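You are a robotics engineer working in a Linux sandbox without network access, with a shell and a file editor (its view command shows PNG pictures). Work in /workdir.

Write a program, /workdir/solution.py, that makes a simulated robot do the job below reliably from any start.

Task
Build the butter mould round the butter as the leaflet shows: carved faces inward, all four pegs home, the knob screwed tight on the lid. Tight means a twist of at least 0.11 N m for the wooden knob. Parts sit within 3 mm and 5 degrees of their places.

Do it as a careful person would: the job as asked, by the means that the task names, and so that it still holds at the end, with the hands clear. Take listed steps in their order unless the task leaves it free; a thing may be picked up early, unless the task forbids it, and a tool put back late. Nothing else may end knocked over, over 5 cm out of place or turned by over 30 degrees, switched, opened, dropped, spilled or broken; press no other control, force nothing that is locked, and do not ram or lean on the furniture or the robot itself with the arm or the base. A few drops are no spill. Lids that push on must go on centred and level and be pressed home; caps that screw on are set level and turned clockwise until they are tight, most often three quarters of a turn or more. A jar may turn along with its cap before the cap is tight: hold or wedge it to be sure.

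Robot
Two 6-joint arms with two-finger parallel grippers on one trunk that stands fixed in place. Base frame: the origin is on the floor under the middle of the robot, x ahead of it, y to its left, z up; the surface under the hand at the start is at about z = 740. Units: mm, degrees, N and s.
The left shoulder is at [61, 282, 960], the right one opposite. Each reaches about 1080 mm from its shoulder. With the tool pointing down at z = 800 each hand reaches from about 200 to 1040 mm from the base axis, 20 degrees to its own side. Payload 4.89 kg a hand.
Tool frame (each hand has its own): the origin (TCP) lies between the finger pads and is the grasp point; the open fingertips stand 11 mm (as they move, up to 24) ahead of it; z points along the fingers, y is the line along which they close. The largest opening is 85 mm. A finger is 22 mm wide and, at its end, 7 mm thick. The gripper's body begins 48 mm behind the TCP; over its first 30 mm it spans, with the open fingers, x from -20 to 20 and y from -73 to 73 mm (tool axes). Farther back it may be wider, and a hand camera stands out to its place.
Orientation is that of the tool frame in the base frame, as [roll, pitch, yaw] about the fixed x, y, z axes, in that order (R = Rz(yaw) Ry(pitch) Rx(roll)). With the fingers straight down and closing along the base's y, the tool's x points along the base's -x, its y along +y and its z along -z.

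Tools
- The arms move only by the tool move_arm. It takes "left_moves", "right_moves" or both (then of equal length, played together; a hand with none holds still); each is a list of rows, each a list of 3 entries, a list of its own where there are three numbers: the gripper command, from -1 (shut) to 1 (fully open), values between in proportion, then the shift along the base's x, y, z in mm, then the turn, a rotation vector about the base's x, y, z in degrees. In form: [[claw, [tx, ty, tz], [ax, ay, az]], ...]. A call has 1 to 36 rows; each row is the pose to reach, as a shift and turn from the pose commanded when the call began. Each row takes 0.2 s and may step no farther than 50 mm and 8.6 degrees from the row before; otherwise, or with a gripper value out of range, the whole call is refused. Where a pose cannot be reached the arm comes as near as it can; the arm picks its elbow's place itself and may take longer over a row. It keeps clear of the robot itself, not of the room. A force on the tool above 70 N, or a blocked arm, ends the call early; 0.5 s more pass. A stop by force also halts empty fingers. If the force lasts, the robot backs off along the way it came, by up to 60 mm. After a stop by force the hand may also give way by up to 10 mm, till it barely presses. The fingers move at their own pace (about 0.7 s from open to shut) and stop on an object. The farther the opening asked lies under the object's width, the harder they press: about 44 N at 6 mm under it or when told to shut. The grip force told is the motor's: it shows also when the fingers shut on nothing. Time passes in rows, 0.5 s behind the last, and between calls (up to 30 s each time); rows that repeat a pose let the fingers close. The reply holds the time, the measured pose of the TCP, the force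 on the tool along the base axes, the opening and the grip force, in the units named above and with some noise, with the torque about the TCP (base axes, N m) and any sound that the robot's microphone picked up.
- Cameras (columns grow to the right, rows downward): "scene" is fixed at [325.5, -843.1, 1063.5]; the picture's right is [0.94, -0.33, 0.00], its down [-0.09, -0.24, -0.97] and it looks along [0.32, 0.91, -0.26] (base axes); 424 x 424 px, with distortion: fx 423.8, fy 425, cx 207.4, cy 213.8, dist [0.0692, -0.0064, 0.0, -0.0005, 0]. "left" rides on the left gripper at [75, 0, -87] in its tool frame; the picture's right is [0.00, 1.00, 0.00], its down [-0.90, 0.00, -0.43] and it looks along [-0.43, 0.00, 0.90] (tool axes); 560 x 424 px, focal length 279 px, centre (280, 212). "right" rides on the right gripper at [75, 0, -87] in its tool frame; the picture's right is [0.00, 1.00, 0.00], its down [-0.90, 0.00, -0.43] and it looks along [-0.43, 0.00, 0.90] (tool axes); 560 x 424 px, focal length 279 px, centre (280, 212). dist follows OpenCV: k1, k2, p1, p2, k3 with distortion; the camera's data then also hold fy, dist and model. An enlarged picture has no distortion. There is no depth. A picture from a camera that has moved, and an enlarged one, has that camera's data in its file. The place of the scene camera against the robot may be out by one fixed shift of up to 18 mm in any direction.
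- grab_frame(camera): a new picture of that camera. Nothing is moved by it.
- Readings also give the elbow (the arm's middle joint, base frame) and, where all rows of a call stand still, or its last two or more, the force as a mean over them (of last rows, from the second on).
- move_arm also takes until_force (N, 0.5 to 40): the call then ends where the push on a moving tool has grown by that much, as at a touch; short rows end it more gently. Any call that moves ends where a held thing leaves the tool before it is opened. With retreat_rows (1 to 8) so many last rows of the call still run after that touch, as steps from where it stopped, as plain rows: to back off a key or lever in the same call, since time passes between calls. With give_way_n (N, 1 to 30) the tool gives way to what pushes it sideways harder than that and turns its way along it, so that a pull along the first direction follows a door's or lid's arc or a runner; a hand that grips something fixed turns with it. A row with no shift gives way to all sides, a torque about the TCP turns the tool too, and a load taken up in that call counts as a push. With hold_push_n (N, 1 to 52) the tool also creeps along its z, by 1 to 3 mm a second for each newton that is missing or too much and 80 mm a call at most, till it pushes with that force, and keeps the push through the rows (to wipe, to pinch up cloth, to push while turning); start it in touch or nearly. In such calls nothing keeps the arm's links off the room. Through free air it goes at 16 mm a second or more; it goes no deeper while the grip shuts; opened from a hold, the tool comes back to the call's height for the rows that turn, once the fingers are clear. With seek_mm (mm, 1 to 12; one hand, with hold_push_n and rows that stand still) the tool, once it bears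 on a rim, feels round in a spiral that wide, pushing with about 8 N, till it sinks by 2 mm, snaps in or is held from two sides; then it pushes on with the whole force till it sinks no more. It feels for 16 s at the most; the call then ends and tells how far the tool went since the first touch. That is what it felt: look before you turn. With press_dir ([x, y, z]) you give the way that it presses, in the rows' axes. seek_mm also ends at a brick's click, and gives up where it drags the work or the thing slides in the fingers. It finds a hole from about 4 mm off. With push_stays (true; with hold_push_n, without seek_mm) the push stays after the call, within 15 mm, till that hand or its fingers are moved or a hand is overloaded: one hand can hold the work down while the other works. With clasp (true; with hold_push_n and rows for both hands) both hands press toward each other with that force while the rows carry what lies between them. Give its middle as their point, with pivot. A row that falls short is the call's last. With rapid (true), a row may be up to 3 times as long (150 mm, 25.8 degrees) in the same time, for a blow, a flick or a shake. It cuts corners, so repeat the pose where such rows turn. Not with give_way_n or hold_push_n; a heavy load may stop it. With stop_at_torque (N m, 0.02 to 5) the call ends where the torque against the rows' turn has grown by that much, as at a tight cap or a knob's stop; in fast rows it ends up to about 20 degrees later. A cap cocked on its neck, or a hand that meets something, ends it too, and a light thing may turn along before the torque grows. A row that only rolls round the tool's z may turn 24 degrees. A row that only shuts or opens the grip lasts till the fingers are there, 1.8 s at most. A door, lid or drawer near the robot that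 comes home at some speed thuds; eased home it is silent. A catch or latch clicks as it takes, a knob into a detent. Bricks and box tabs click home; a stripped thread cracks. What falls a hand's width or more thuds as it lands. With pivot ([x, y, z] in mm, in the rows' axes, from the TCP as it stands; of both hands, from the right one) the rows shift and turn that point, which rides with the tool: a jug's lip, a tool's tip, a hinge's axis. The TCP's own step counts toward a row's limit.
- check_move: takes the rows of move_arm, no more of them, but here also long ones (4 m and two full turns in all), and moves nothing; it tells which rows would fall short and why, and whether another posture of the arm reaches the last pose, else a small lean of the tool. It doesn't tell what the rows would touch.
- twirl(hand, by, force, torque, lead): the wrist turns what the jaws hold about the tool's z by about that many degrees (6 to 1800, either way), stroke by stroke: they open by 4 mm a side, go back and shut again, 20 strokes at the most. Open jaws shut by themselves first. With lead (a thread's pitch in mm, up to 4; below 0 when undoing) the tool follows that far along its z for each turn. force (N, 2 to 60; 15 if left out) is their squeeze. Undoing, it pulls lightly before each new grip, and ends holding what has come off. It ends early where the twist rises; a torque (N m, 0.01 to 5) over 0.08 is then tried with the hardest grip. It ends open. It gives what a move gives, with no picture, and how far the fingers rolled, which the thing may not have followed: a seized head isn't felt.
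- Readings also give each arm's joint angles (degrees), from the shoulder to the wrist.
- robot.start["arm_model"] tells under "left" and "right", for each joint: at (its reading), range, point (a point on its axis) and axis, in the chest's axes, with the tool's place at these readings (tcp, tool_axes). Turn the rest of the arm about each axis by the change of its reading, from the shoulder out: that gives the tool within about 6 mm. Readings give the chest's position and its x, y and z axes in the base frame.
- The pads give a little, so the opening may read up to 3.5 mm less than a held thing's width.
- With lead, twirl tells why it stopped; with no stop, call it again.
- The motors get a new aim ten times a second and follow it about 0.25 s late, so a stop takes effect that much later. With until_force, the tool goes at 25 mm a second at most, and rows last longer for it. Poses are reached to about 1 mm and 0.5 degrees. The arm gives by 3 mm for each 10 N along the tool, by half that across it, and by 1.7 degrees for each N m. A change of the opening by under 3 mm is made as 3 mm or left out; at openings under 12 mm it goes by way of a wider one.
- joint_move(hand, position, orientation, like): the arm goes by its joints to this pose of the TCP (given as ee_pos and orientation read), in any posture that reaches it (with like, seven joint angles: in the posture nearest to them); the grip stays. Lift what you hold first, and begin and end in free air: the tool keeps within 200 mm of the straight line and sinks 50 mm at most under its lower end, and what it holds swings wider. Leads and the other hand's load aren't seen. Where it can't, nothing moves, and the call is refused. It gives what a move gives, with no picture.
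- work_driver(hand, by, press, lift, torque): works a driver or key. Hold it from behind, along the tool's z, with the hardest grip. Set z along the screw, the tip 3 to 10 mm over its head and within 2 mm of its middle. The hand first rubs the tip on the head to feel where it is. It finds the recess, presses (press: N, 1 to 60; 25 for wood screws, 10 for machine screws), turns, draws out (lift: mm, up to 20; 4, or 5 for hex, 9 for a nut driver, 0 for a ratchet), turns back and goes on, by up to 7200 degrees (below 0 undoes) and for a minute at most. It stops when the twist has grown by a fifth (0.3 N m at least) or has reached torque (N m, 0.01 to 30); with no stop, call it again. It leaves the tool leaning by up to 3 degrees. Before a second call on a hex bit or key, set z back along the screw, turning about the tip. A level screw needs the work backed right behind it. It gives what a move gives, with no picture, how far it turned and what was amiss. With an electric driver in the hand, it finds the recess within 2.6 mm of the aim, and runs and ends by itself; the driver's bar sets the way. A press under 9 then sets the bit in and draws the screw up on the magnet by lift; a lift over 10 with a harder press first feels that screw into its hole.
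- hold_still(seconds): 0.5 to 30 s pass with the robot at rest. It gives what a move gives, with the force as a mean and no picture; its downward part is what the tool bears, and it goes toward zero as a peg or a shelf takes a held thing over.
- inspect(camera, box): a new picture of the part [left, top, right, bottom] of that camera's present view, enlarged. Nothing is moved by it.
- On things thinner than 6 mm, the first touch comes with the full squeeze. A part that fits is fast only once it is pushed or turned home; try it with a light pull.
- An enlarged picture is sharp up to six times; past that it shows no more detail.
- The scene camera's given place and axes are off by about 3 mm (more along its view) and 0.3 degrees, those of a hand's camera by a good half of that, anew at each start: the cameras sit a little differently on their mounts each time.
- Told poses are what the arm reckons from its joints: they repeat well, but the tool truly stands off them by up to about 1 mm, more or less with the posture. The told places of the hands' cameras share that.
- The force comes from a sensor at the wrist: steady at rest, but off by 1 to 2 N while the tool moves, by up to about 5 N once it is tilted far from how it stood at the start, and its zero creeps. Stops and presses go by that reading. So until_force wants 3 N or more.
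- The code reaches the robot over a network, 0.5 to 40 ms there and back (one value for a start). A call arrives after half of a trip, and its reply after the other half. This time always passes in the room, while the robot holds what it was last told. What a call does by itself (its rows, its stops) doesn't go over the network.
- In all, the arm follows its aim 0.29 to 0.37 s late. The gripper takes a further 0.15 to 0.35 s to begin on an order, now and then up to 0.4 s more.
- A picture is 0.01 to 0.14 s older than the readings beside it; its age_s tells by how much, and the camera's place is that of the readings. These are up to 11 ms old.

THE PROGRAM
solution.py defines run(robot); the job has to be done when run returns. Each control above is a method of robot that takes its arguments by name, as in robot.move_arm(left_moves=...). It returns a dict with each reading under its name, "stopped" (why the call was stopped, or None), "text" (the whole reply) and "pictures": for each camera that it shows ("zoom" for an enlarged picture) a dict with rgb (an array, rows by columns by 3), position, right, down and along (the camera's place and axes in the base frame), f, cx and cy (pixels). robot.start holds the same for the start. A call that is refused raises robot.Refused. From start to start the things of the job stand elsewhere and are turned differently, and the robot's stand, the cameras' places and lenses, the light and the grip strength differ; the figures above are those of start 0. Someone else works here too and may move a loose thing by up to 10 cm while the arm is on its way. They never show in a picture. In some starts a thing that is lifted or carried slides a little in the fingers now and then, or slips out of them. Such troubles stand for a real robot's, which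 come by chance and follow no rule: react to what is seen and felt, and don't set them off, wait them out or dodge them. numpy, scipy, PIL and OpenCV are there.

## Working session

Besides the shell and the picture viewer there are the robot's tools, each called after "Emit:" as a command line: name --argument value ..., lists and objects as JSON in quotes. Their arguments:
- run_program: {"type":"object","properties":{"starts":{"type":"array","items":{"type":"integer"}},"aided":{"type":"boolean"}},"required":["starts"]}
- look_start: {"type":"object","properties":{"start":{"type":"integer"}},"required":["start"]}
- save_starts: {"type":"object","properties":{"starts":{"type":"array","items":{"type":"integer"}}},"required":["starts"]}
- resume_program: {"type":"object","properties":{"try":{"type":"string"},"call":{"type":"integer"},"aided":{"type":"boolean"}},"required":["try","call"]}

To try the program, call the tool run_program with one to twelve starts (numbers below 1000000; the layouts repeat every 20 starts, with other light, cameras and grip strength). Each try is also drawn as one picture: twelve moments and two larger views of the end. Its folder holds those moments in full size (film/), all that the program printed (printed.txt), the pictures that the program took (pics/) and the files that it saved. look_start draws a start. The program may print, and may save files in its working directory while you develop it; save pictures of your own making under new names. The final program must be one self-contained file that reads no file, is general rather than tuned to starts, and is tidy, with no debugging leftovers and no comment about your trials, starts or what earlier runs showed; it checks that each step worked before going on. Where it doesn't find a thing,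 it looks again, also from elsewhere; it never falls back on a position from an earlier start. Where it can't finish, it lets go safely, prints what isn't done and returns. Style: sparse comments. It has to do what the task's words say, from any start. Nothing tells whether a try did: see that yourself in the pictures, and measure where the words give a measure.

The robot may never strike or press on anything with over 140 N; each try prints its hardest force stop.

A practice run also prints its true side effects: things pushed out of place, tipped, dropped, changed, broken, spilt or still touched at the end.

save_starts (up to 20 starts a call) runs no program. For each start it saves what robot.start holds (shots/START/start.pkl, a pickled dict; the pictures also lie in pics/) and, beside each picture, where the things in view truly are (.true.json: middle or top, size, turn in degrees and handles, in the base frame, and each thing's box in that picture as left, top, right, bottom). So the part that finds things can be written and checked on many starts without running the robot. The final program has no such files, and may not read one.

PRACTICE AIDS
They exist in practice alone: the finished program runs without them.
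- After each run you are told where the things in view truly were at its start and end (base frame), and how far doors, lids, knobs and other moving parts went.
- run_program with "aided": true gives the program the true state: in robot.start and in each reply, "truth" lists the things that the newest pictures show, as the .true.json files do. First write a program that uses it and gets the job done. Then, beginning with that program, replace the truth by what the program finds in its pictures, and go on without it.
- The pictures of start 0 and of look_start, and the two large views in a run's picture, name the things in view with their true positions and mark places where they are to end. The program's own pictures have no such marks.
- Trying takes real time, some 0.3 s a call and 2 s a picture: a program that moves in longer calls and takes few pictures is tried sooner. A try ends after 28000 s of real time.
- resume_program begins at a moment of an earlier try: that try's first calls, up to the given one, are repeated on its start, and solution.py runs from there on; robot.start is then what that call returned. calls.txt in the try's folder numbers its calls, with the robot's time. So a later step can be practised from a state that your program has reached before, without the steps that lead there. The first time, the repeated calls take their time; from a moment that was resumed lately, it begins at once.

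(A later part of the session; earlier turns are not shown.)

```bash
cd /workdir; cat src/d_job.py
```

```text
# ---------------------------------------------------------------- the bench

class Bench:
    """The two hands, the bed and what has been put on it."""

    def __init__(self, robot):
        self.hands = {side: Hand(robot, side) for side in ("left", "right")}
        self.hand = self.hands["left"]
        self.bed = None
        self.pieces = {}

    def take_turn(self, hand):
        for other in self.hands.values():
            if other is not hand:
                other.park()
        self.hand = hand
        return hand

    def obstacles(self, but=None, bed=None):
        """The pieces and the held part, as shapes with their poses."""
        bed = self.bed if bed is None else bed
        things = [(piece.kind.shape, bed @ piece.at) for piece in self.pieces.values() if piece is not but]
        if self.hand.load:
            things.append((self.hand.load.kind.shape, self.hand.at @ self.hand.load.seat))
        return things

    def mould(self):
        return [(BED, self.bed)] + self.obstacles()[:len(self.pieces)]

    def on_mould(self, at):
        local = inv(self.bed) @ at
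        return abs(local[0, 3]) < 110 and abs(local[1, 3]) < 90

    def find_bed(self):
        hand = self.hand
        first = pose(580, 0, 1060) if self.bed is None else pose(*self.bed[:2, 3], 1060)
        for lookout in [first, first @ pose(yaw=60 * hand.sign)] + hand.lookouts():
            hand.travel(hand.leaned(lookout), 85)
            view = hand.look()
            held = self.obstacles()[len(self.pieces):]
            for slab in detect(view, SLAB, pose(z=TABLE), lookout[:2, 3], 280, held, limit=4):
                guess = slab.at
                if self.bed is not None and abs(wrap(yaw_of(guess) - yaw_of(self.bed))) > 90:
                    guess = guess @ HALF_TURN
                found = fit(view, BED, guess, (5, 5, 2, 0, 0, 2), self.obstacles(bed=guess))
                if found.score > SURE and found.count > 50:
                    self.bed = pose(*found.at[:2, 3], TABLE, yaw_of(found.at))
                    return
        raise Trouble("the marble bed was not found")

    def calibrate_camera(self, side):
        hand = self.take_turn(self.hands[side])
        if self.bed is None:
            self.find_bed()
        poses = [hand.leaned(self.bed @ pose(z=200, yaw=yaw)) for yaw in (0, 90, 180, 270)]
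        poses = sorted(sorted(poses, key=lambda at: abs(hand.wrist(at)))[:3], key=hand.wrist)
        views, fits = [], []
        hand.travel(poses[0], 85)
        for at in poses:
            hand.go(at, settle=2)
            views.append(hand.look())
            fits.append(fit(views[-1], BED, self.bed, (7, 7, 4, 0, 0, 2), slack=0.7))
        if min(found.score for found in fits) > SURE:
            mount, bed, error = calibrate(views, fits)
            if error < 0.6:
                hand.mount, self.bed = mount, pose(*bed[:2, 3], TABLE, yaw_of(bed))
                return
        self.bed = None
        raise Trouble("the %s camera could not be calibrated" % side)

    def measure(self, view, names):
        """Updates the bed and the named pieces from a view; False if the bed is not where it was."""
        found = fit(view, BED, self.bed, (3, 3, 0, 0, 0, 1), self.obstacles())
        if found.score < SURE:
            return False
        if found.count > 25:
            self.bed = found.at
        for name in names:
            piece = self.pieces[name]
            guess, others = self.bed @ piece.at, self.obstacles(piece)
            found = fit(view, piece.kind.shape, guess, piece.kind.play, others)
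            if found.score < SURE:
                farther = fit(view, piece.kind.shape, guess, 3 * piece.kind.play, others)
                found = farther if farther.score > found.score + 0.15 else found
            piece.seen = found.score > SEEN
            if piece.seen:
                piece.at = inv(self.bed) @ found.at
        return True

    def review(self, turn=0):
        """Measures the mould from above."""
        hand = self.hand
        for _ in range(3):
            hand.travel(hand.leaned(hand.easiest([self.bed @ pose(z=215, yaw=turn + yaw) for yaw in TWO_WAYS])), 85)
            if self.measure(hand.look(), list(self.pieces)):
                return
            self.find_bed()
        raise Trouble("the mould could not be measured")


# ---------------------------------------------------------------- fetching

DETOUR, OTHER_HAND = 60.0, 25.0

Plan = collections.namedtuple("Plan", "cost hand at grip direct")


class Fetcher(Bench):
    """Finds the loose parts, however they lie, and gets them into a grip that fits the mould."""

    def __init__(self, robot):
        super().__init__(robot)
        self.trails = collections.defaultdict(Trail)

    def scan(self, kind, lookout):
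        """Looks once for parts that stand as they are stored."""
        hand = self.take_turn(self.hands[kind.side])
        hand.travel(hand.leaned(lookout), 85)
        fits = detect(hand.look(), kind.shape, kind.stored, lookout[:2, 3], 330, self.obstacles(),
                      turns=1 if kind.round else 180, limit=8)
        trail = self.trails[kind]
        trail.room = None
        trail.leads = [found.at for found in fits
                       if found.score > SURE and found.count > 30 and not self.on_mould(found.at)]

    def look_round(self, centre):
        hand = self.hand
        above = pose(*np.clip(centre, (330, -650), (820, 650)), 1030)
        above = above @ pose(yaw=hand.posture(above).heading)
        views = []
        for turn in (-135, -45, 45, 135):
            hand.travel(hand.leaned(above @ pose(yaw=turn) @ pose(-70)), 85)
            views.append(hand.look())
        return Surroundings(views, centre, self.bed)

    def survey(self, kind, lost_at):
        """Looks from four sides for parts that lie in any way."""
        trail, centre = self.trails[kind], lost_at[:2, 3]
        loose = kind.count - sum(piece.kind is kind for piece in self.pieces.values())
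        for _ in range(2):
            self.take_turn(self.hands["left" if centre[1] > 0 else "right"])
            trail.room = self.look_round(centre)
            fits = search(trail.room.views, kind.shape, centre, self.mould(), loose)
            leads = [self.at_rest(kind, found.at, lost_at) for found in fits if found.score > SEEN]
            trail.leads = leads or trail.leads
            nearest = min((at[:2, 3] for at in leads), key=lambda spot: norm(spot - centre), default=centre)
            if norm(nearest - centre) < 110:
                return
            centre = nearest

    @staticmethod
    def at_rest(kind, at, lost_at):
        """Tidies a fitted pose: on the table rather than in it, and with its foot toward where it fell."""
        gap = carry(at, kind.shape.corners)[:, 2].min() - TABLE
        at = raised(at, -gap if gap < 2 else 0)
        if kind.round:
            at = at @ pose(yaw=np.degrees(np.arctan2(at[2, 1], at[2, 0])))
        return min((at @ twin for twin in kind.twins), key=lambda each: norm(each[:3, 3] - (*lost_at[:2, 3], TABLE)))

    def lose(self, kind, at):
        """Notes that a part is somewhere near a place; only the other pegs in their block cannot have moved."""
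        trail = self.trails[kind]
        trail.haunts.insert(0, at)
        if kind is not LOCKING_PEG or trail.room or self.on_mould(at):
            trail.leads = []

    @staticmethod
    def effort(hand, target, grip, things, room=None):
        """How awkward and risky a pose of the hand is."""
        cost = hand.strain(target)
        if cost >= BLOCKED:
            return cost
        points = carry(raised(target, 1), grip.sweep)
        if points[:, 2].min() < TABLE + 1.2 or share_inside(points, things):
            return BLOCKED
        if room:
            arm = hand.posture(target).joints[:, None] + box(both(45), both(45), both(45))
            cost += 2 * room.risk(np.vstack([points, *arm]))
        return cost

    def delivery(self, hand, kind, grip, goal):
        """The effort of bringing a part to its goal with that grip, and the turn of the part that takes least."""
        if not grip.final:
            return BLOCKED, 0
        place, mould = self.bed @ goal(), self.mould()
        return min((self.effort(hand, place @ pose(yaw=turn) @ grip.frame, grip, mould), turn) for turn in kind.turns)

    def best_plan(self, kind, at, others, deliveries):
        """The best way to pick up a part; without a survey only a steep grip straight to the mould will do."""
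        trail = self.trails[kind]
        things = self.mould() + others
        covered = share_inside(carry(raised(at, 12), kind.shape.core), others) > 0.02
        best = Plan(BLOCKED, None, at, None, False)
        for (hand, grip), delivery in deliveries.items():
            detour = DETOUR * grip.detours + slant_cost(grip.frame) if trail.room else BLOCKED
            for twin in kind.twins:
                target = at @ twin @ grip.frame
                cost = grip.cost + min(delivery, detour) + OTHER_HAND * (hand.side != kind.side)
                cost += 40 * covered + 40 * (twin[2, 2] < 0)
                if cost < best.cost and tilt_of(target) < (STEEPEST if trail.room else SLANTING):
                    cost += self.effort(hand, target, grip, things, trail.room)
                    cost += 40 * sum(alike(target, miss) for miss in trail.misses)
                    if cost < best.cost:
                        best = Plan(cost, hand, at @ twin, grip, delivery < detour)
        return best

    def carved_way(self, at):
        """A standing side's pose with its carved face toward its -y, or None if no carving shows."""
        for guess in sorted((at, at @ HALF_TURN), key=lambda face: -face[0, 1]):
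            self.hand.travel(self.hand.leaned(guess @ pose(0, -90, 190, 90)), 85)
            view = self.hand.look(carry(guess, SIDE.bounds))
            if fit(view, CARVED_FACE, guess, (4, 3, 2, 0, 0, 2)).score > SEEN + 0.05:
                return guess
        return None

    def choose(self, kind, deliveries):
        """Takes the best lead off the trail and returns the plan for it."""
        trail = self.trails[kind]
        if kind is CARVED_SIDE:
            trail.leads.sort(key=lambda at: at[0, 3])
        things = [(kind.shape, at) for at in trail.leads]
        plans = [self.best_plan(kind, at, things[:k] + things[k + 1:], deliveries) for k, at in enumerate(trail.leads)]
        index = min(range(len(plans)), key=lambda k: plans[k].cost + 4 * k)
        plan = plans[index]
        del trail.leads[index], things[index]
        if kind is CARVED_SIDE and plan.direct:
            self.take_turn(plan.hand)
            carved = self.carved_way(plan.at) if tilt_of(plan.at) < 5 else None
            if carved is None:
                return self.best_plan(kind, plan.at, things, dict.fromkeys(deliveries, BLOCKED))
            return self.best_plan(kind, carved, things, deliveries)
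        return plan

    def pick_up(self, kind, deliveries):
        """Follows the leads, then looks where parts were lost, where they are stored, and at last everywhere."""
        trail, home = self.trails[kind], self.hands[kind.side]
        searches = [(self.survey, at) for at in trail.haunts] + [(self.scan, at) for at in home.lookouts()]
        searches += [(self.survey, pose(x, y * home.sign)) for y in (260, 0, 520, -260) for x in (700, 440)]
        second_looks = 3
        while trail.leads or searches:
            if not trail.leads:
                look, place = searches.pop(0)
                look(kind, place)
                continue
            plan = self.choose(kind, deliveries)
            if plan.hand:
                trail.misses.append(plan.at @ plan.grip.frame)
                try:
                    if self.close_in(kind, plan):
                        return
                except Dropped:
                    raise
                except Trouble:
                    self.lose(kind, plan.at)
                    raise
            if second_looks and (plan.hand or not trail.room):
                second_looks -= 1
                trail.leads = []
                searches.insert(0, (self.survey, plan.at))
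                if not trail.room:
                    searches.insert(0, (self.scan, pose(*plan.at[:2, 3], 1040)))
        raise GiveUp("no %s was found that a hand can get" % kind.name)

    def close_in(self, kind, plan):
        """Measures the part from near by and lifts it; False if it is not there."""
        hand, grip, trail = self.take_turn(plan.hand), plan.grip, self.trails[kind]
        hand.travel(plan.at @ grip.frame @ pose(z=grip.standoff + 20), grip.width + grip.margin)
        view = hand.look(carry(plan.at, kind.shape.bounds))
        span = (7, 7, 0, 0, 0, 3 * kind.play[5] if tilt_of(plan.at) < 10 else 4)
        found = fit(view, kind.shape, plan.at, span, self.mould(), pose(*carry(plan.at, kind.shape.middle)))
        if found.score < (SEEN if trail.room else SURE):
            return False
        hand.take(kind, found.at, grip)
        hand.load.for_mould = plan.direct
        trail.misses.pop()
        if trail.room:
            trail.leads = []
        hand.go(pose(*40 * (found.at if tilt_of(found.at) < 30 else UPRIGHT)[:3, 2]) @ hand.aim, 15)
        hand.rise()
        return True

    def set_aside(self, deliveries):
        """Puts the held part on open table, in the way that is best for picking it up again."""
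        hand, load = self.hand, self.hand.load
        kind, trail = load.kind, self.trails[load.kind]
        room = trail.room = trail.room or self.look_round(np.array([500, 250 * hand.sign]))
        rests = [rest for rest in kind.rests if tilt_of(rest @ inv(load.seat)) < STEEPEST]
        options = [(3 * BLOCKED, load.source)]
        for spot, yaw, rest in itertools.product(room.open_spots(), range(0, 360, 45), rests):
            at = pose(*spot, yaw) @ rest
            cost = self.effort(hand, at @ inv(load.seat), load.grip, self.mould(), room)
            if cost < BLOCKED:
                cost += 3 * max(35 - room.clearance(carry(at, kind.shape.points)), 0) + max(spot[0] - 600, 0) / 10
                options.append((cost + self.best_plan(kind, at, [], deliveries).cost, at))
        at = min(options, key=lambda option: option[0])[1]
        hand.put_down(at)
        trail.leads = [at]

    def fetch(self, kind, goal):
        """The hand that now holds such a part so that it can bring it to the goal."""
        for _ in range(6):
            deliveries = {(hand, grip): self.delivery(hand, kind, grip, goal)[0]
                          for hand in self.hands.values() for grip in kind.grips}
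            if not self.hand.load:
                self.pick_up(kind, deliveries)
            if self.hand.load.for_mould and deliveries[self.hand, self.hand.load.grip] < BLOCKED:
                return self.hand
            self.set_aside(deliveries)
        raise Trouble("the %s could not be gripped as the mould needs it" % kind.name)


# ---------------------------------------------------------------- the job

THREAD_PITCH, THREAD_LENGTH = 1.25, 7.5
KNOB_TORQUE = 0.25
HOMES = {**{"end %+d" % sx: (SLOT_X * sx, 0) for sx in (1, -1)}, "butter": (0, 0),
         **{"side %+d" % sy: (0, SIDE_Y * sy) for sy in (1, -1)},
         **{"peg %+d %+d" % (sx, sy): (SLOT_X * sx, HOLE_Y * sy) for sx in (1, -1) for sy in (1, -1)},
         "lid": (0, 0), "knob": (0, 0)}


class Job(Fetcher):
    """The leaflet's steps. A goal is a function that gives a part's place on the bed as last measured."""

    def hover(self, goal, height, names):
        """Holds the part above its goal, measures both, and returns the hand's pose at the goal."""
        hand, load = self.hand, self.hand.load

        def target():
            return self.bed @ goal() @ pose(yaw=turn) @ inv(load.seat)

        reviewed = False
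        for _ in range(6):
            cost, turn = self.delivery(hand, load.kind, load.grip, goal)
            if cost >= BLOCKED:
                break
            before = target()
            hand.travel(raised(before, height))
            view = hand.look()
            hand.check_load(view)
            if not self.measure(view, names) and not reviewed:
                self.review()
                reviewed = True
                continue
            change = inv(before) @ target()
            if norm((before - target())[:2, 3]) < 3 and norm(turn_of(change)) < 2:
                return target()
        raise Trouble("the %s does not come to rest over its place" % load.kind.name)

    def seat(self, kind, goal, start, force, margin, names=()):
        """Fetches a part and lowers it from start mm above its place until it bears there.

        Where it sticks higher than the margin, a firm fit is wiggled in; then the part is tried a little
        aside. In a slanting grip it would swing under such a push, so there the hole is felt for lightly.
        """
        hand = self.fetch(kind, goal)
        slanting = hand.load.grip.slanting
        for along, across in ((0, 0), (0, 0), (2, 0), (-2, 0), (0, 1.5), (0, -1.5), (4, 0), (-4, 0)):
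            target = self.hover(goal, start + 8, names)
            target = pose(*along * np.cross(target[:3, 1], (0, 0, 1)) + across * target[:3, 1]) @ target
            hand.go(raised(target, start), 20, settle=1)
            if not slanting or hand.feel(raised(target, 0.45 * start), 4, 1.5) < 3:
                hand.lower(target, force)
            if force > 10 and not slanting and (hand.at - target)[2, 3] > margin:
                hand.wiggle(force + 5)
            hand.check_grip()
            if (hand.at - target)[2, 3] < margin:
                return hand
            hand.go(raised(target, start + 8), 15)
        hand.load.for_mould = False
        raise Trouble("the %s does not go into its place" % kind.name)

    def confirm(self, name, kind, goal, tolerance):
        """Lets go and looks, from two sides if need be, whether the part is in its place."""
        if self.hand.load:
            self.hand.release()
        piece = self.pieces[name] = Piece(kind, goal())
        try:
            for turn in (0, 90):
                self.review(turn)
                off = inv(goal()) @ piece.at
                if piece.seen and (np.abs(off[:2, 3]) < tolerance).all() and abs(yaw_of(off)) < 4:
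                    return
            raise Trouble("the %s is not in its place" % kind.name)
        except Trouble:
            del self.pieces[name]
            self.lose(kind, self.bed @ piece.at)
            raise

    def best_option(self, options, target_of):
        """Hands the work to the hand for which one of the options is easiest, and returns that option."""
        hand, option = min(itertools.product(self.hands.values(), options), key=lambda pair: (
            pair[0].strain(target_of(pair[1])) + OTHER_HAND * (pair[0] is not self.hand)))
        if hand is not self.hand:
            self.take_turn(hand)
            self.review()
        return option

    def add_end(self, sx):
        def slot():
            return pose(SLOT_X * sx, 0, MARBLE_TOP)

        self.seat(END_BOARD, slot, 26, 16, margin=6)
        self.confirm("end %+d" % sx, END_BOARD, slot, (2, 5))

    def add_butter(self):
        def base():
            return pose(z=BASE_TOP)

        self.seat(COLD_BUTTER, base, 72, 4, margin=15)
        self.confirm("butter", COLD_BUTTER, base, (2.5, 2.5))

    def ends(self):
        return [self.pieces["end %+d" % sx].at for sx in (1, -1)]

    def side_place(self, sy, distance):
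        """A side's pose in line with the tenons, at a distance from the middle of the end boards."""
        x = np.clip(np.mean([end[0, 3] for end in self.ends()]), -0.5, 0.5)
        y = max(sy * end[1, 3] for end in self.ends()) + distance
        return pose(x, sy * y, MARBLE_TOP, 0 if sy > 0 else 180)

    def threaded(self, sy):
        nearest = min(sy * end[1, 3] for end in self.ends())
        return sy * self.pieces["side %+d" % sy].at[1, 3] < nearest + TENON_TIP + 2

    def add_side(self, sy):
        """Stands a side on the marble clear of the tenons, threads it on and pushes it home."""
        def beside():
            return self.side_place(sy, TENON_TIP + 12)

        name = "side %+d" % sy
        if name in self.pieces:
            last_seen = self.pieces[name].at
            self.confirm(name, CARVED_SIDE, lambda: last_seen, (20, 30))
        else:
            self.seat(CARVED_SIDE, beside, 72, 5, margin=20, names=("end +1", "end -1"))
            self.confirm(name, CARVED_SIDE, beside, (20, 8))
        if not self.threaded(sy):
            self.thread_side(sy)
        self.push_side(sy)

    def thread_side(self, sy):
        """Slides a standing side over the tenons, as far as the inner finger lets it."""
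        piece = self.pieces["side %+d" % sy]
        grip = self.best_option(MIDDLE_GRIPS, lambda option: self.bed @ piece.at @ option.frame)
        hand, at = self.hand, self.bed @ piece.at
        hand.travel(at @ grip.frame @ pose(z=grip.standoff), grip.width + grip.margin)
        hand.take(CARVED_SIDE, at, grip)
        lined_up, threaded = self.side_place(sy, TENON_TIP + 10), self.side_place(sy, 58)
        if sy * piece.at[1, 3] > sy * lined_up[1, 3] - 4:
            hand.feel(self.bed @ lined_up @ inv(hand.load.seat), 8, 3)
        hand.feel(self.bed @ threaded @ inv(hand.load.seat), 6, 3)
        piece.at = inv(self.bed) @ hand.at @ hand.load.seat
        hand.release()
        self.review()
        if not piece.seen or not self.threaded(sy):
            raise Trouble("the side does not go over the tenons")

    def push_side(self, sy, lean=13.0, opening=45.0):
        """Pushes a side home with the fingertips, level with the base so that it does not tip."""
        piece = self.pieces["side %+d" % sy]

        def fingertips(y, z):
            across, up = 11 * np.cos(np.radians(lean)), 11 * np.sin(np.radians(lean))
            frame = self.bed @ pose(0, sy * (y + 7.9 + across), z + up - 0.8, roll=-sy * lean)
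            return frame @ pose(z=finger_reach(opening))

        start = sy * piece.at[1, 3] + 7
        spin = self.best_option((pose(yaw=90), pose(yaw=-90)), lambda option: fingertips(start, MARBLE_TOP) @ option)
        hand = self.hand
        hand.travel(fingertips(start, MARBLE_TOP + 80) @ spin, opening)
        if (hand.feel(fingertips(start, MARBLE_TOP + 5) @ spin, 6, 5) > 2
                or hand.feel(fingertips(start, MARBLE_TOP - 2.5) @ spin, 4, 1.2) > 5):
            raise Trouble("the fingers met something beside the side")
        level = MARBLE_TOP + max((hand.at - fingertips(start, MARBLE_TOP))[2, 3], 0) + 1.8
        hand.go(fingertips(start, level) @ spin)
        hand.feel(fingertips(SIDE_Y + 3, level) @ spin, 8, 3)
        hand.feel(fingertips(SIDE_Y - 1.5, level) @ spin, 5, 1)
        hand.go(fingertips(start, level + 5) @ spin, 15)
        piece.at = pose(piece.at[0, 3], sy * SIDE_Y, MARBLE_TOP, 0 if sy > 0 else 180)
        self.review()

    def slack(self, sy):
        """How far the side stands out from home, or hides the holes, at its worse end."""
        side = self.pieces["side %+d" % sy].at
        faces = sorted(carry(side, [(x, 8, 0) for x in both(SLOT_X)]), key=lambda point: -point[0])
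        return max(sy * face[1] - SIDE_Y - 8 - min(0, sy * end[1, 3]) for face, end in zip(faces, self.ends()))

    def close_sides(self):
        for _ in range(5):
            if max(self.slack(1), self.slack(-1)) < 1.5:
                return
            self.push_side(max((1, -1), key=lambda sy: sy * self.pieces["side %+d" % sy].at[1, 3]))
        if max(self.slack(1), self.slack(-1)) > 2.5:
            raise Trouble("the sides do not close")

    def add_peg(self, sx, sy):
        end, side = "end %+d" % sx, "side %+d" % sy

        def hole():
            x, y, _ = carry(self.pieces[end].at, (0, sy * HOLE_Y, 0))
            face = sy * carry(self.pieces[side].at, (sy * x, 8, 0))[1]
            y = np.clip((face + sy * y + 6) / 2, sy * y - 0.5, sy * y + 1.5)
            return pose(x, sy * y, MARBLE_TOP + TENON_TOP - SHANK)

        self.seat(LOCKING_PEG, hole, 60, 14, margin=10, names=(end, side))
        self.confirm("peg %+d %+d" % (sx, sy), LOCKING_PEG, hole, (4, 4))

    def add_lid(self):
        walls = ("end +1", "end -1", "side +1", "side -1")

        def opening():
            sides = [self.pieces[name].at for name in walls[2:]]
            return pose(np.mean([end[0, 3] for end in self.ends()]), np.mean([side[1, 3] for side in sides]),
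                        BASE_TOP + BUTTER.bounds[-1, 2], np.mean([wrap(yaw_of(side), 180) for side in sides]))

        self.seat(MOULD_LID, opening, 36, 4, margin=3.5, names=walls)
        self.confirm("lid", MOULD_LID, opening, (3, 3))

    def tighten(self, angle):
        """Turns the knob on; True once it resists with the torque asked for."""
        return "rose to the torque" in self.hand.twirl(angle, THREAD_PITCH, force=15, torque=KNOB_TORQUE)

    def add_knob(self):
        """Screws the knob on. If it binds after a few turns or never does, it is taken off again."""
        def screwed_down():
            return self.pieces["lid"].at @ pose(z=LID_TOP)

        hand = self.seat(WOODEN_KNOB, lambda: raised(screwed_down(), THREAD_LENGTH), 30, 5, margin=2.5, names=("lid",))
        load, hand.load = hand.load, None
        turns = next((turns for turns in range(0, 14, 2) if self.tighten(720) and self.tighten(90)), 0)
        if turns < 4:
            if not any("come off" in hand.twirl(-360, THREAD_PITCH, force=40) for _ in range(8)):
                raise GiveUp("the knob is jammed on its stud")
            hand.load = load
            raise Trouble("the knob does not screw down tight")
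        self.pieces["knob"] = Piece(WOODEN_KNOB, screwed_down())

    def square_up(self):
        """Takes out the twist that tightening the knob leaves in the pegged frame."""
        self.hand.rise()
        self.review()
        for _ in range(2):
            sy = max((1, -1), key=self.slack)
            if self.slack(sy) > 1.3:
                self.push_side(sy, lean=20, opening=20)

    def attempt(self, step, *details):
        for tries_left in range(9, -1, -1):
            try:
                return step(*details)
            except Trouble as trouble:
                if not tries_left:
                    raise
                print("Trying again:", trouble)
                if isinstance(trouble, Dropped):
                    self.lose(trouble.kind, trouble.at)

    def build(self):
        for side in self.hands:
            self.attempt(self.calibrate_camera, side)
        for sx in (1, -1):
            self.attempt(self.add_end, sx)
        self.attempt(self.add_butter)
        for sy in (1, -1):
            self.attempt(self.add_side, sy)
        self.attempt(self.close_sides)
        corners = itertools.product((1, -1), repeat=2)
        for sx, sy in sorted(corners, key=lambda signs: -carry(self.bed, (SLOT_X * signs[0], 150 * signs[1], 0))[0]):
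            self.attempt(self.add_peg, sx, sy)
        self.attempt(self.add_lid)
        self.attempt(self.add_knob)
        self.attempt(self.square_up)

    def missing(self):
        """The parts that were not last seen in their places."""
        return [name for name, home in HOMES.items()
                if name not in self.pieces or norm(self.pieces[name].at[:2, 3] - home) > 3.5]

    def leave(self):
        """Puts down what is still held and moves the hands clear."""
        for _ in range(3):
            with contextlib.suppress(Trouble, self.hand.robot.Refused):
                if self.hand.load and self.hand.load.grip in MIDDLE_GRIPS:
                    self.hand.release()
                if self.hand.load:
                    self.set_aside({})
                self.hand.park()
                return


def run(robot):
    job = Job(robot)
    try:
        job.build()
    except (Trouble, GiveUp, robot.Refused) as trouble:
        print("Stopped:", trouble)
    job.leave()
    print("Not in place: " + ", ".join(job.missing()) if job.missing() else "The mould is built.")
```

```bash
cd /workdir; sed -n 78,185p src/b_vision.py; cat src/z_debug.py; cat tmp/ed.py tmp/sum.sh tmp/mkx.py tmp/x_body.py
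```

```text
        points = shape.points[index]
        run = self.project(carry(at, points + 0.5 * shape.along[index])) - self.project(carry(at, points))
        length = norm(run, axis=1)
        share = np.minimum(1, length / (0.7 * length.max(initial=1e-9)))
        keep = np.diff(np.floor(np.cumsum(share)), prepend=0) > 0
        return points[keep], (run[:, ::-1] * (1, -1))[keep] / length[keep, None]

    def edges(self, pixels, normals, reach):
        """The offset along each normal to the likeliest edge, and how clear that edge is (0 to 1)."""
        steps = np.arange(-reach - 1.5, reach + 1.6, 0.5)
        profile = lookup(self.smooth, pixels[:, None] + steps[:, None] * normals[:, None])
        slope = norm(profile[:, 4:] - profile[:, :-4], axis=2) / 2
        slope /= 1.2 + 0.016 * profile.mean((1, 2))[:, None]
        before, here, after = slope[:, :-2], slope[:, 1:-1], slope[:, 2:]
        steps = steps[3:-3]
        worth = np.where((here >= before) & (here > after), np.sqrt(here) * np.exp(-(steps / reach) ** 2), 0)
        rows, best = np.arange(len(pixels)), worth.argmax(1)
        before, here, after = before[rows, best], here[rows, best], after[rows, best]
        offset = steps[best] + np.clip(0.25 * (after - before) / (2 * here - before - after + 1e-6), -0.25, 0.25)
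        return offset, np.where(worth[rows, best] > 0, here ** 2 / (here ** 2 + 0.6), 0)

    def blind(self):
        """The pixels at the picture's border or behind the gripper."""
        mask = np.ones(self.size[::-1], np.uint8)
        mask[2:-2, 2:-2] = 0
        for points in gripper_solids(self.width):
            pixels = np.clip(self.project(carry(self.hand, points)), -5000, 5000)
            cv2.fillConvexPoly(mask, cv2.convexHull(pixels.astype(np.int32)), 1)
        return cv2.dilate(mask, np.ones((5, 5))) > 0

    def bare(self):
        """The pixels that show the bare table, which is grey and rather dark."""
        light = self.smooth.mean(2)
        grey = ~self.blind & (cv2.blur(np.hypot(*self.hue), (3, 3)) < 0.13)
        table = grey & (light < 1.65 * np.percentile(light[grey], 35)) if grey.any() else grey
        table, white = (cv2.morphologyEx(mask.astype(np.uint8), cv2.MORPH_OPEN, np.ones((5, 5)))
                        for mask in (table, grey & ~table))
        return table > cv2.morphologyEx(white, cv2.MORPH_CLOSE, np.ones((25, 25)))

    def paper(self):
        return ~self.blind & ~self.bare & (np.hypot(*self.hue) < 0.16)

    def likeness(self, stuff):
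        """How well each pixel's hue fits the material (0 to 1)."""
        red, yellow = self.hue
        margin = {"wood": np.minimum(yellow - 0.01, yellow - red + 0.06),
                  "butter": yellow - 2 * red,
                  "walnut": np.minimum(red - 0.07, red - 0.55 * yellow)}.get(stuff, np.ones_like(red))
        return np.clip(margin / 0.07, 0, 1).astype(np.float32)


class Fit:
    """A shape's pose as fitted to views, with the share of its edges that were found."""

    def __init__(self, at, score=0.0, matches=()):
        self.at, self.score, self.matches = at, score, matches
        self.count = sum(len(match[0]) for match in matches)


def refine(views, shape, frame, rest, step, sigma, others):
    """Fits the pose frame @ nudge(step) @ rest; sigma is how far each of the six may stray."""
    free = np.flatnonzero(sigma)
    probes = np.vstack([np.zeros(6), 0.05 * np.eye(6)[free]])
    prior = 4.0 / sigma[free] ** 2
    step = step.copy()
    for index, reach in enumerate((5, 4, 3, 2.5, 2, 2, 2)):
        at = frame @ nudge(step) @ rest
        if index in (0, 2, 5):
            samples = [(view, *view.samples(shape, at, others)) for view in views]
            samples = [sample for sample in samples if len(sample[1]) >= 12]
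            if not samples:
                return Fit(at)
        poses, rows = frame @ nudge(step + probes) @ rest, []
        for view, points, normals in samples:
            pixels = view.project(carry_all(poses, points))
            offset, clarity = view.edges(pixels[0], normals, reach)
            tolerance = 1.0 + 0.25 * view.focal / norm(carry(at, shape.middle) - view.camera[:3, 3])
            rows.append((offset, clarity, ((pixels[1:] - pixels[0]) * normals).sum(2).T / 0.05,
                         pixels[0] + offset[:, None] * normals, np.full(len(points), tolerance)))
        offset, clarity, slopes, edges, tolerance = map(np.concatenate, zip(*rows))
        change = np.zeros(len(free))
        for _ in range(4):
            miss = offset - slopes @ change
            weight = clarity / (1 + (miss / (0.3 * reach)) ** 2) ** 2
            change = np.linalg.solve(slopes.T @ (weight[:, None] * slopes) + np.diag(prior),
                                     slopes.T @ (weight * offset) - prior * step[free])
        step[free] += change
    _, points, normals = zip(*samples)
    cuts = np.cumsum([len(part) for part in points])[:-1]
    return Fit(frame @ nudge(step) @ rest, np.mean(clarity * np.exp(-(miss / tolerance) ** 2)),
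               list(zip(points, normals, np.split(edges, cuts), np.split(weight, cuts))))


def colour_match(views, shape, at, others):
    """How well the inside of the shape's outline has its material's colour (0 to 1)."""
    core = carry(at, shape.core)
    values = np.concatenate([lookup(view.likeness(shape.stuff), view.project(core))[view.clear(core, others)]
                             for view in views])
    return min(1, values.mean() / 0.7) if len(values) else 1


def fit(view, shape, guess, span, others=(), frame=None, slack=0.0):
    """Searches round the guess, span being the range of each shift and turn in the given frame.

    Those with no span may still give by slack.


# ---- development hooks
import pickle, time, sys
import builtins
def print(*a):
    with open('log.txt', 'a') as f: builtins.print(*a, file=f)
    if str(a[0]).startswith(('Trying', 'Not', 'The ', 'Stopped')): builtins.print(*a)
np.set_printoptions(precision=1, suppress=True, linewidth=200)
_D = dict(n=0, view=None, truth=None, depth=0, t=0, calls=0, fits=[], t0=time.time())
_NAMES = {id(v): k for k, v in list(globals().items()) if isinstance(v, Shape)}
def _v6(T): return np.r_[T[:3, 3], yaw_of(T), tilt_of(T)]
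def _flush():
    if _D['view'] is not None:
        pickle.dump(dict(_D['view'], fits=_D['fits']), open('v%03d.pkl' % _D['n'], 'wb'))
    _D['fits'] = []
_view_of = Hand.view_of
def view_of(self, picture):
    _flush(); _D['n'] += 1
    _D['view'] = dict(pic={k: v for k, v in picture.items()}, mount=self.mount, hand=self.at, width=self.width, truth=_D['truth'], side=self.side)
    print('  view %d t=%.0f call %d %s at' % (_D['n'], _D['t'], _D['calls'], self.side), _v6(self.at), 'w', self.width, 'ff', self.squeeze, 'f %.0f' % picture['f'])
    return _view_of(self, picture)
Hand.view_of = view_of
_TN = dict(BED='marble bed', SLAB='marble bed', END='end board', SIDE='carved side', BUTTER='cold butter', PEG='locking peg', LID='mould lid', KNOB='wooden knob')
def _err(shape, at):
    c = carry(at, shape.middle); n = _NAMES.get(id(shape))
    tt = [t for t in _D['truth'] or [] if t['name'] == _TN.get(n)]
    if not tt: return ''
    t = min(tt, key=lambda t: norm(c - t['centre']))
    return 'err %s yaw %.1f tilt %s' % (c - t['centre'], wrap(yaw_of(at) - t['yaw'], 180), t['tilt'])
_fit = fit
def fit(view, shape, guess, span, others=(), frame=None, *a, **k):
    f = _fit(view, shape, guess, span, others, frame, *a, **k)
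    if not _D['depth']:
        fr = guess if frame is None else frame
        d = inv(fr) @ f.at @ inv(guess) @ fr
        print('    fit %-6s %.2f/%d d' % (_NAMES.get(id(shape)), f.score, f.count), np.r_[d[:3, 3], turn_of(d)], _err(shape, f.at))
        _D['fits'].append(dict(name=_NAMES.get(id(shape)), at=f.at, score=f.score, matches=f.matches, guess=guess, span=span, frame=frame, others=[(_NAMES.get(id(s)), T) for s, T in others], k=k))
    return f
_detect = detect
def detect(view, shape, *a, **k):
    _D['depth'] += 1
    fs = _detect(view, shape, *a, **k)
    _D['depth'] -= 1
    print('    detect', _NAMES.get(id(shape)), *['%.2f/%d@%d,%d' % (f.score, f.count, *f.at[:2, 3]) for f in fs])
    _D['fits'] += [dict(name=_NAMES.get(id(shape)), at=f.at, score=f.score, matches=f.matches, det=True) for f in fs]
    return fs
_cal = calibrate
def calibrate(v, f):
    m, b, e = _cal(v, f); print('    calib', m[:3, 3], turn_of(m).round(2).tolist(), _v6(b), 'rms %.2f' % e); return m, b, e
_feel = Hand.feel
def feel(self, target, force, *a, **k):
    r = _feel(self, target, force, *a, **k); print('    feel short %.1f' % r, 'STOP' if self.stopped else '', 'off', (self.at - target)[:3, 3], 'F', _D['F'][self.side], 'call', _D['calls']); return r
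Hand.feel = feel
_grip = Hand.grip
def grip(self, o):
    _grip(self, o); print('    grip %.1f -> w %.1f ff %.1f' % (o, self.width, self.squeeze))
Hand.grip = grip
def _wrapm(name):
    o = getattr(Job, name)
    def w(self, *a, **k):
        print('>', name, self.hand.side, *[x for x in a if isinstance(x, (int, str))], 't=%.0f call %d real %.0f' % (_D['t'], _D['calls'], time.time() - _D['t0']))
        r = o(self, *a, **k)
        if name == 'review': print('   ', *['%s %s' % (n, _v6(p.at)[[0, 1, 3]]) for n, p in self.pieces.items()])
        if name == 'survey': print('    leads', *['%s %s' % (_v6(at), _err(a[0].shape, at)) for at in self.trails[a[0]].leads])
        if name == 'choose': print('    plan %.0f' % r.cost, r.hand and r.hand.side, _v6(r.at), 'direct', r.direct, *(['grip', a[0].grips.index(r.grip), 'w', r.grip.width, 'lean %.0f' % tilt_of(r.grip.frame), 'tilt %.0f' % tilt_of(r.at @ r.grip.frame)] if r.hand else []))
        return r
    setattr(Job, name, w)
for _n in dir(Job):
    if _n.startswith('add_') or _n in ('push_side', 'thread_side', 'review', 'choose', 'survey', 'calibrate_camera', 'find_bed', 'close_sides', 'square_up', 'set_aside', 'leave'): _wrapm(_n)
_search = search
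def search(views, shape, *a):
    fs = _search(views, shape, *a); print('    search', *['%.2f' % f.score for f in fs]); return fs
_put = Hand.put_down
def put_down(self, at):
    print('    put down at', _v6(at), 'hand', _v6(at @ inv(self.load.seat))); _put(self, at)
Hand.put_down = put_down
class _Spy:
    def __init__(s, r): s._r = r; s.start = r.start; s.Refused = r.Refused
    def __getattr__(s, n):
        def call(**k):
            r = getattr(s._r, n)(**k); _D['calls'] += 1
            if r.get('pictures'): _D['truth'] = r.get('truth')
            if 't' in r: _D['t'] = r['t']
            if 'left_force' in r: _D['F'] = dict(left=r['left_force'], right=r['right_force'])
            ex = [l for l in r['text'].split('\n') if not l.startswith(('left', 'right', 'chest', 't:')) and 'as was asked' not in l and 'of its own' not in l and l]
            if ex and n not in ('grab_frame', 'inspect'): print('    !! call', _D['calls'], 't', _D['t'], n, ex, r.get('left_grip_width'), r.get('right_grip_width'))
            return r
        return call
_run = run
def run(robot):
    _D['truth'] = robot.start.get('truth')
    try: _run(_Spy(robot))
    finally:
        _flush(); print("real %.0f" % (time.time() - _D["t0"]))
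def sub(f,a,b):
    f='/workdir/src/'+{'a':'a_geometry','b':'b_vision','c':'c_hand','d':'d_job','z':'z_debug'}.get(f,f)+'.py'
    s=open(f).read(); assert s.count(a)==1,(f,a,s.count(a)); open(f,'w').write(s.replace(a,b))
#!/bin/bash
# summary of unusual lines in a batch
for d in /workdir/runs/$1_start*; do echo "== $(basename $d) $(tail -n1 $d/log.txt)"; grep -n -E "Trying|Not |!!|^The" $d/log.txt | grep -v "fingers rolled" | cut -c1-170
awk '/^  view/{v=$2} /fit .* d \[/{ if (prev ~ /^  view/ && prev ~ /ff ([3-9]|[1-9][0-9])\./) { s=$0; sub(/.* d \[ */,"",s); split(s,a," +"); if (a[3]+0<-1.5 || a[3]+0>1.5) print "  slide? view", v, $2, $3, a[3] } } {prev=$0}' $d/log.txt; done
import pickle, sys
def make(plans, out='/workdir/tmp/x1.py', limit=5000):
    table = {}
    for s, p in plans.items():
        st = pickle.load(open(f'/workdir/shots/{s}/start.pkl', 'rb'))
        table[s] = ([float(v) for v in st['left_ee_pos']] + [float(v) for v in st['right_ee_pos']], p)
    open(out, 'w').write('\n_TABLE = %r\n_LIMIT = %d\n' % (table, limit) + open('/workdir/tmp/x_body.py').read())
_X = {}
_rise = Hand.rise
def rise(self, *a):
    load = self.load
    if load and _X['plan'].get(load.kind.name, 0) > 0 and sys._getframe(1).f_code.co_name == 'close_in' and (
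            _X['plan'].get('again') or not _X['job'].trails[load.kind].room or load.kind.count > 1 and tilt_of(load.source) < 3):
        _X['plan'][load.kind.name] -= 1
        rng = _X['rng']; s = _X['plan'].get('s', 1)
        off = np.r_[rng.uniform(-12, 12) * s, rng.uniform(-25, 25) * s, 0, rng.uniform(-20, 20) * s, rng.uniform(-20, 20) * s, 0]
        self.go(raised(self.aim, rng.uniform(10, 55)) @ nudge(off))
        self.load = None; at = self.at @ load.seat
        self.grip(min(85, load.grip.width + 25)); self.grip(0)
        print('    INJECTED DROP', load.kind.name, _v6(at), 'call', _D['calls'])
        raise Dropped(load.kind, at)
    _rise(self, *a)
Hand.rise = rise
_tighten = Job.tighten
def tighten(self, angle):
    if _X['plan'].get('undo'):
        _X['plan']['undo'] = 0
        self.hand.twirl(200, THREAD_PITCH, force=15, torque=KNOB_TORQUE); return True
    if _X['plan'].get('twirl'): return _tighten(self, angle)
    self.hand.twirl(100, THREAD_PITCH, force=15, torque=KNOB_TORQUE)
    raise GiveUp('experiment ends at twirl')
Job.tighten = tighten
_attempt = Job.attempt
def attempt(self, step, *a):
    name = [n for n in dir(Job) if getattr(getattr(self, n, None), '__func__', None) is step.__func__][0]
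    if name == _X['plan'].get('until'):
        for kn in _X['plan'].get('then', ()):
            kind = dict(knob=WOODEN_KNOB, lid=MOULD_LID, peg=LOCKING_PEG)[kn]
            print('> then', kn)
            _attempt(self, self.fetch, kind, lambda: pose(z=117))
            self.hand.check_load(self.hand.look())
            self.leave(); self.trails[kind].room = None
        raise GiveUp('experiment ends')
    return _attempt(self, step, *a)
Job.attempt = attempt
_look = Hand.look
def look(self, *a):
    if time.time() - _D['t0'] > _LIMIT and not _X.get('over'):
        _X['over'] = 1; raise GiveUp('experiment out of time')
    return _look(self, *a)
Hand.look = look
_init = Job.__init__
def init(self, robot):
    _init(self, robot); _X['job'] = self
    here = np.r_[robot.start['left_ee_pos'], robot.start['right_ee_pos']]
    s = min(_TABLE, key=lambda s: norm(here - _TABLE[s][0]))
    _X['plan'] = dict(_TABLE[s][1]); _X['rng'] = np.random.default_rng(s + _X['plan'].get('seed', 0))
    print('> experiment', s, str(_X['plan']))
Job.__init__ = init
```

```bash
cd /workdir; ls runs | tail -15; for s in 35 36; do echo == $s; grep -n -B22 -A6 "cannot reach" runs/036_start$s/log.txt | cut -c1-200; done
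```

```text
035_start27
035_start28
035_start29
036_start17
036_start18
036_start20
036_start22
036_start24
036_start30
036_start31
036_start33
036_start34
036_start35
036_start36
036_start4
== 35
392-    fit KNOB   0.93/49 d [0.1 0.8 0.  0.  0.  0. ] err [-0.8 -0.2  0. ] yaw -67.0 tilt 0
393-    feel short -0.1  off [ 0.2 -0.4 -0.1] F [0.0, 0.0, 0.3] call 376
394-    grip 0.0 -> w 36.0 ff 24.1
395-    grip 60.5 -> w 60.8 ff 0.1
396-    grip 0.0 -> w 0.0 ff 19.1
397-    INJECTED DROP knob [ 751.5 -178.2  792.7    0.9   19.9] call 381
398-Trying again: the knob slipped out of the fingers
399-> add_knob right t=688 call 381 real 2207
400-> survey right t=688 call 381 real 2207
401-  view 67 t=694 call 384 right at [ 792.5 -121.2 1029.7 -125.7    0.1] w 85.2 ff 0.1 f 279
402-  view 68 t=697 call 386 right at [ 694.9 -137.1 1029.9  -35.7    0.1] w 85.2 ff 0.0 f 279
403-  view 69 t=701 call 388 right at [ 710.8 -234.9 1030.1   54.2    0.2] w 85.2 ff 0.1 f 279
404-  view 70 t=705 call 390 right at [ 808.  -219.4 1030.   144.3    0.3] w 85.2 ff 0.0 f 279
405-    search 0.83
406-  view 71 t=719 call 393 right at [ 860.   -89.2 1029.7 -124.4    3.8] w 85.2 ff 0.1 f 279
407-  view 72 t=723 call 395 right at [ 762.2 -107.9 1029.8  -34.4    0.1] w 85.2 ff 0.1 f 279
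408-  view 73 t=726 call 397 right at [ 779.8 -205.  1030.    55.4    0.3] w 85.2 ff 0.1 f 279
409-  view 74 t=730 call 399 right at [ 877.7 -186.8 1029.4  145.6    4. ] w 85.2 ff 0.1 f 279
410-    search 0.84
411-    leads [ 863.6 -147.8  757.9   43.9   90. ] err [ 0.9 -1.  -0.1] yaw -88.1 tilt 90
412-> choose right t=730 call 399 real 2327
413-    plan 91 right [ 863.6 -147.8  757.9   43.9   90. ] direct False grip 3 w 35.5 lean 50 tilt 40
414:Trying again: the right arm cannot reach its place
415-> add_knob right t=746 call 409 real 2365
416-> survey right t=746 call 409 real 2365
417-  view 75 t=752 call 412 right at [ 859.6  -89.4 1029.9 -124.5    4.2] w 85.2 ff 0.1 f 279
418-  view 76 t=756 call 414 right at [ 762.5 -108.6 1030.3  -34.5    0.3] w 85.2 ff 0.0 f 279
419-  view 77 t=760 call 416 right at [ 780.2 -205.3 1030.    55.6    0.1] w 85.2 ff 0.0 f 279
420-  view 78 t=763 call 418 right at [ 877.4 -187.4 1030.7  145.9    4.1] w 85.2 ff 0.0 f 279
== 36
275-    fit END    0.84/101 d [-0.5 -0.4  0.   0.   0.  -0. ] err [ 0.9  0.5 -0.5] yaw 0.5 tilt 0
276-    fit BUTTER 0.81/72 d [-0.3  0.1  0.   0.   0.   0. ] err [0.6 0.1 0. ] yaw -0.4 tilt 0
277-    fit SIDE   0.84/88 d [0.1 0.2 0.  0.  0.  0.1] err [-0.5  0.3 -0.5] yaw -0.3 tilt 0
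278-    fit SIDE   0.83/81 d [0.  0.2 0.  0.  0.  0.1] err [ 0.2  0.2 -0.5] yaw -0.3 tilt 0
279-    fit PEG    0.84/48 d [ 0.4 -0.   0.   0.   0.   0.8] err [-0.1  0.5  0.3] yaw 1.4 tilt 0
280-    fit PEG    0.82/47 d [-0.  -0.1  0.   0.   0.  -0.8] err [-0.4  0.2  0.3] yaw -1.2 tilt 0
281-    end +1 [67.5  0.6  0.1] end -1 [-69.1   0.1  -0.1] butter [-0.7 -0.6  0. ] side +1 [-0.4 37.3  0.1] side -1 [  -1.1  -35.8 -179.8] peg -1 -1 [-68.4 -50.    1.8] peg -1 +1 [-68.6  51.   -0.8]
282-> add_peg right 1 -1 t=484 call 278 real 1485
283-> survey right t=484 call 278 real 1485
284-  view 51 t=490 call 281 right at [ 749.6  -60.3 1029.8 -120.4    0.2] w 85.3 ff 0.0 f 279
285-  view 52 t=494 call 283 right at [ 653.9  -84.9 1030.1  -30.5    0.1] w 85.3 ff 0.0 f 279
286-  view 53 t=497 call 285 right at [ 678.9 -181.  1029.8   59.5    0.3] w 85.3 ff 0.0 f 279
287-  view 54 t=501 call 287 right at [ 774.  -155.8 1030.   149.7    0.2] w 85.3 ff 0.0 f 279
288-    search 0.84 0.80
289-  view 55 t=519 call 290 right at [ 859.3  -79.  1029.7 -123.6    7.9] w 85.3 ff 0.1 f 279
290-  view 56 t=522 call 292 right at [ 761.9  -98.8 1030.4  -33.6    0.2] w 85.3 ff 0.0 f 279
291-  view 57 t=526 call 294 right at [ 781.7 -196.2 1029.8   56.4    0.2] w 85.3 ff 0.1 f 279
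292-  view 58 t=529 call 296 right at [ 878.1 -176.4 1030.   146.6    3.9] w 85.3 ff 0.2 f 279
293-    search 0.79 0.78
294-    leads [ 902.9 -187.3  750.2  -47.9   93.5] err [-1.  -0.3  1.8] yaw -8.9 tilt 90 [ 871.5 -138.   773.2    0.2  107.5] err [-0.3 -0.1  0.7] yaw 0.2 tilt 106
295-> choose right t=529 call 296 real 1596
296-    plan 48 right [ 902.9 -187.3  750.2  -47.9   93.5] direct True grip 46 w 22 lean 45 tilt 49
297:Trying again: the right arm cannot reach its place
298-> add_peg right 1 -1 t=551 call 306 real 1647
299-> survey right t=551 call 306 real 1647
300-  view 59 t=562 call 314 right at [ 862.5 -131.7 1030.1 -127.4    4.2] w 85.3 ff 0.0 f 279
301-  view 60 t=565 call 316 right at [ 764.7 -145.9 1030.2  -37.5    0.2] w 85.3 ff 0.0 f 279
302-  view 61 t=569 call 318 right at [ 777.8 -243.  1029.7   52.6    0.2] w 85.3 ff 0.1 f 279
303-  view 62 t=572 call 320 right at [ 875.7 -229.9 1029.6  142.6    0.2] w 85.3 ff 0.0 f 279
```

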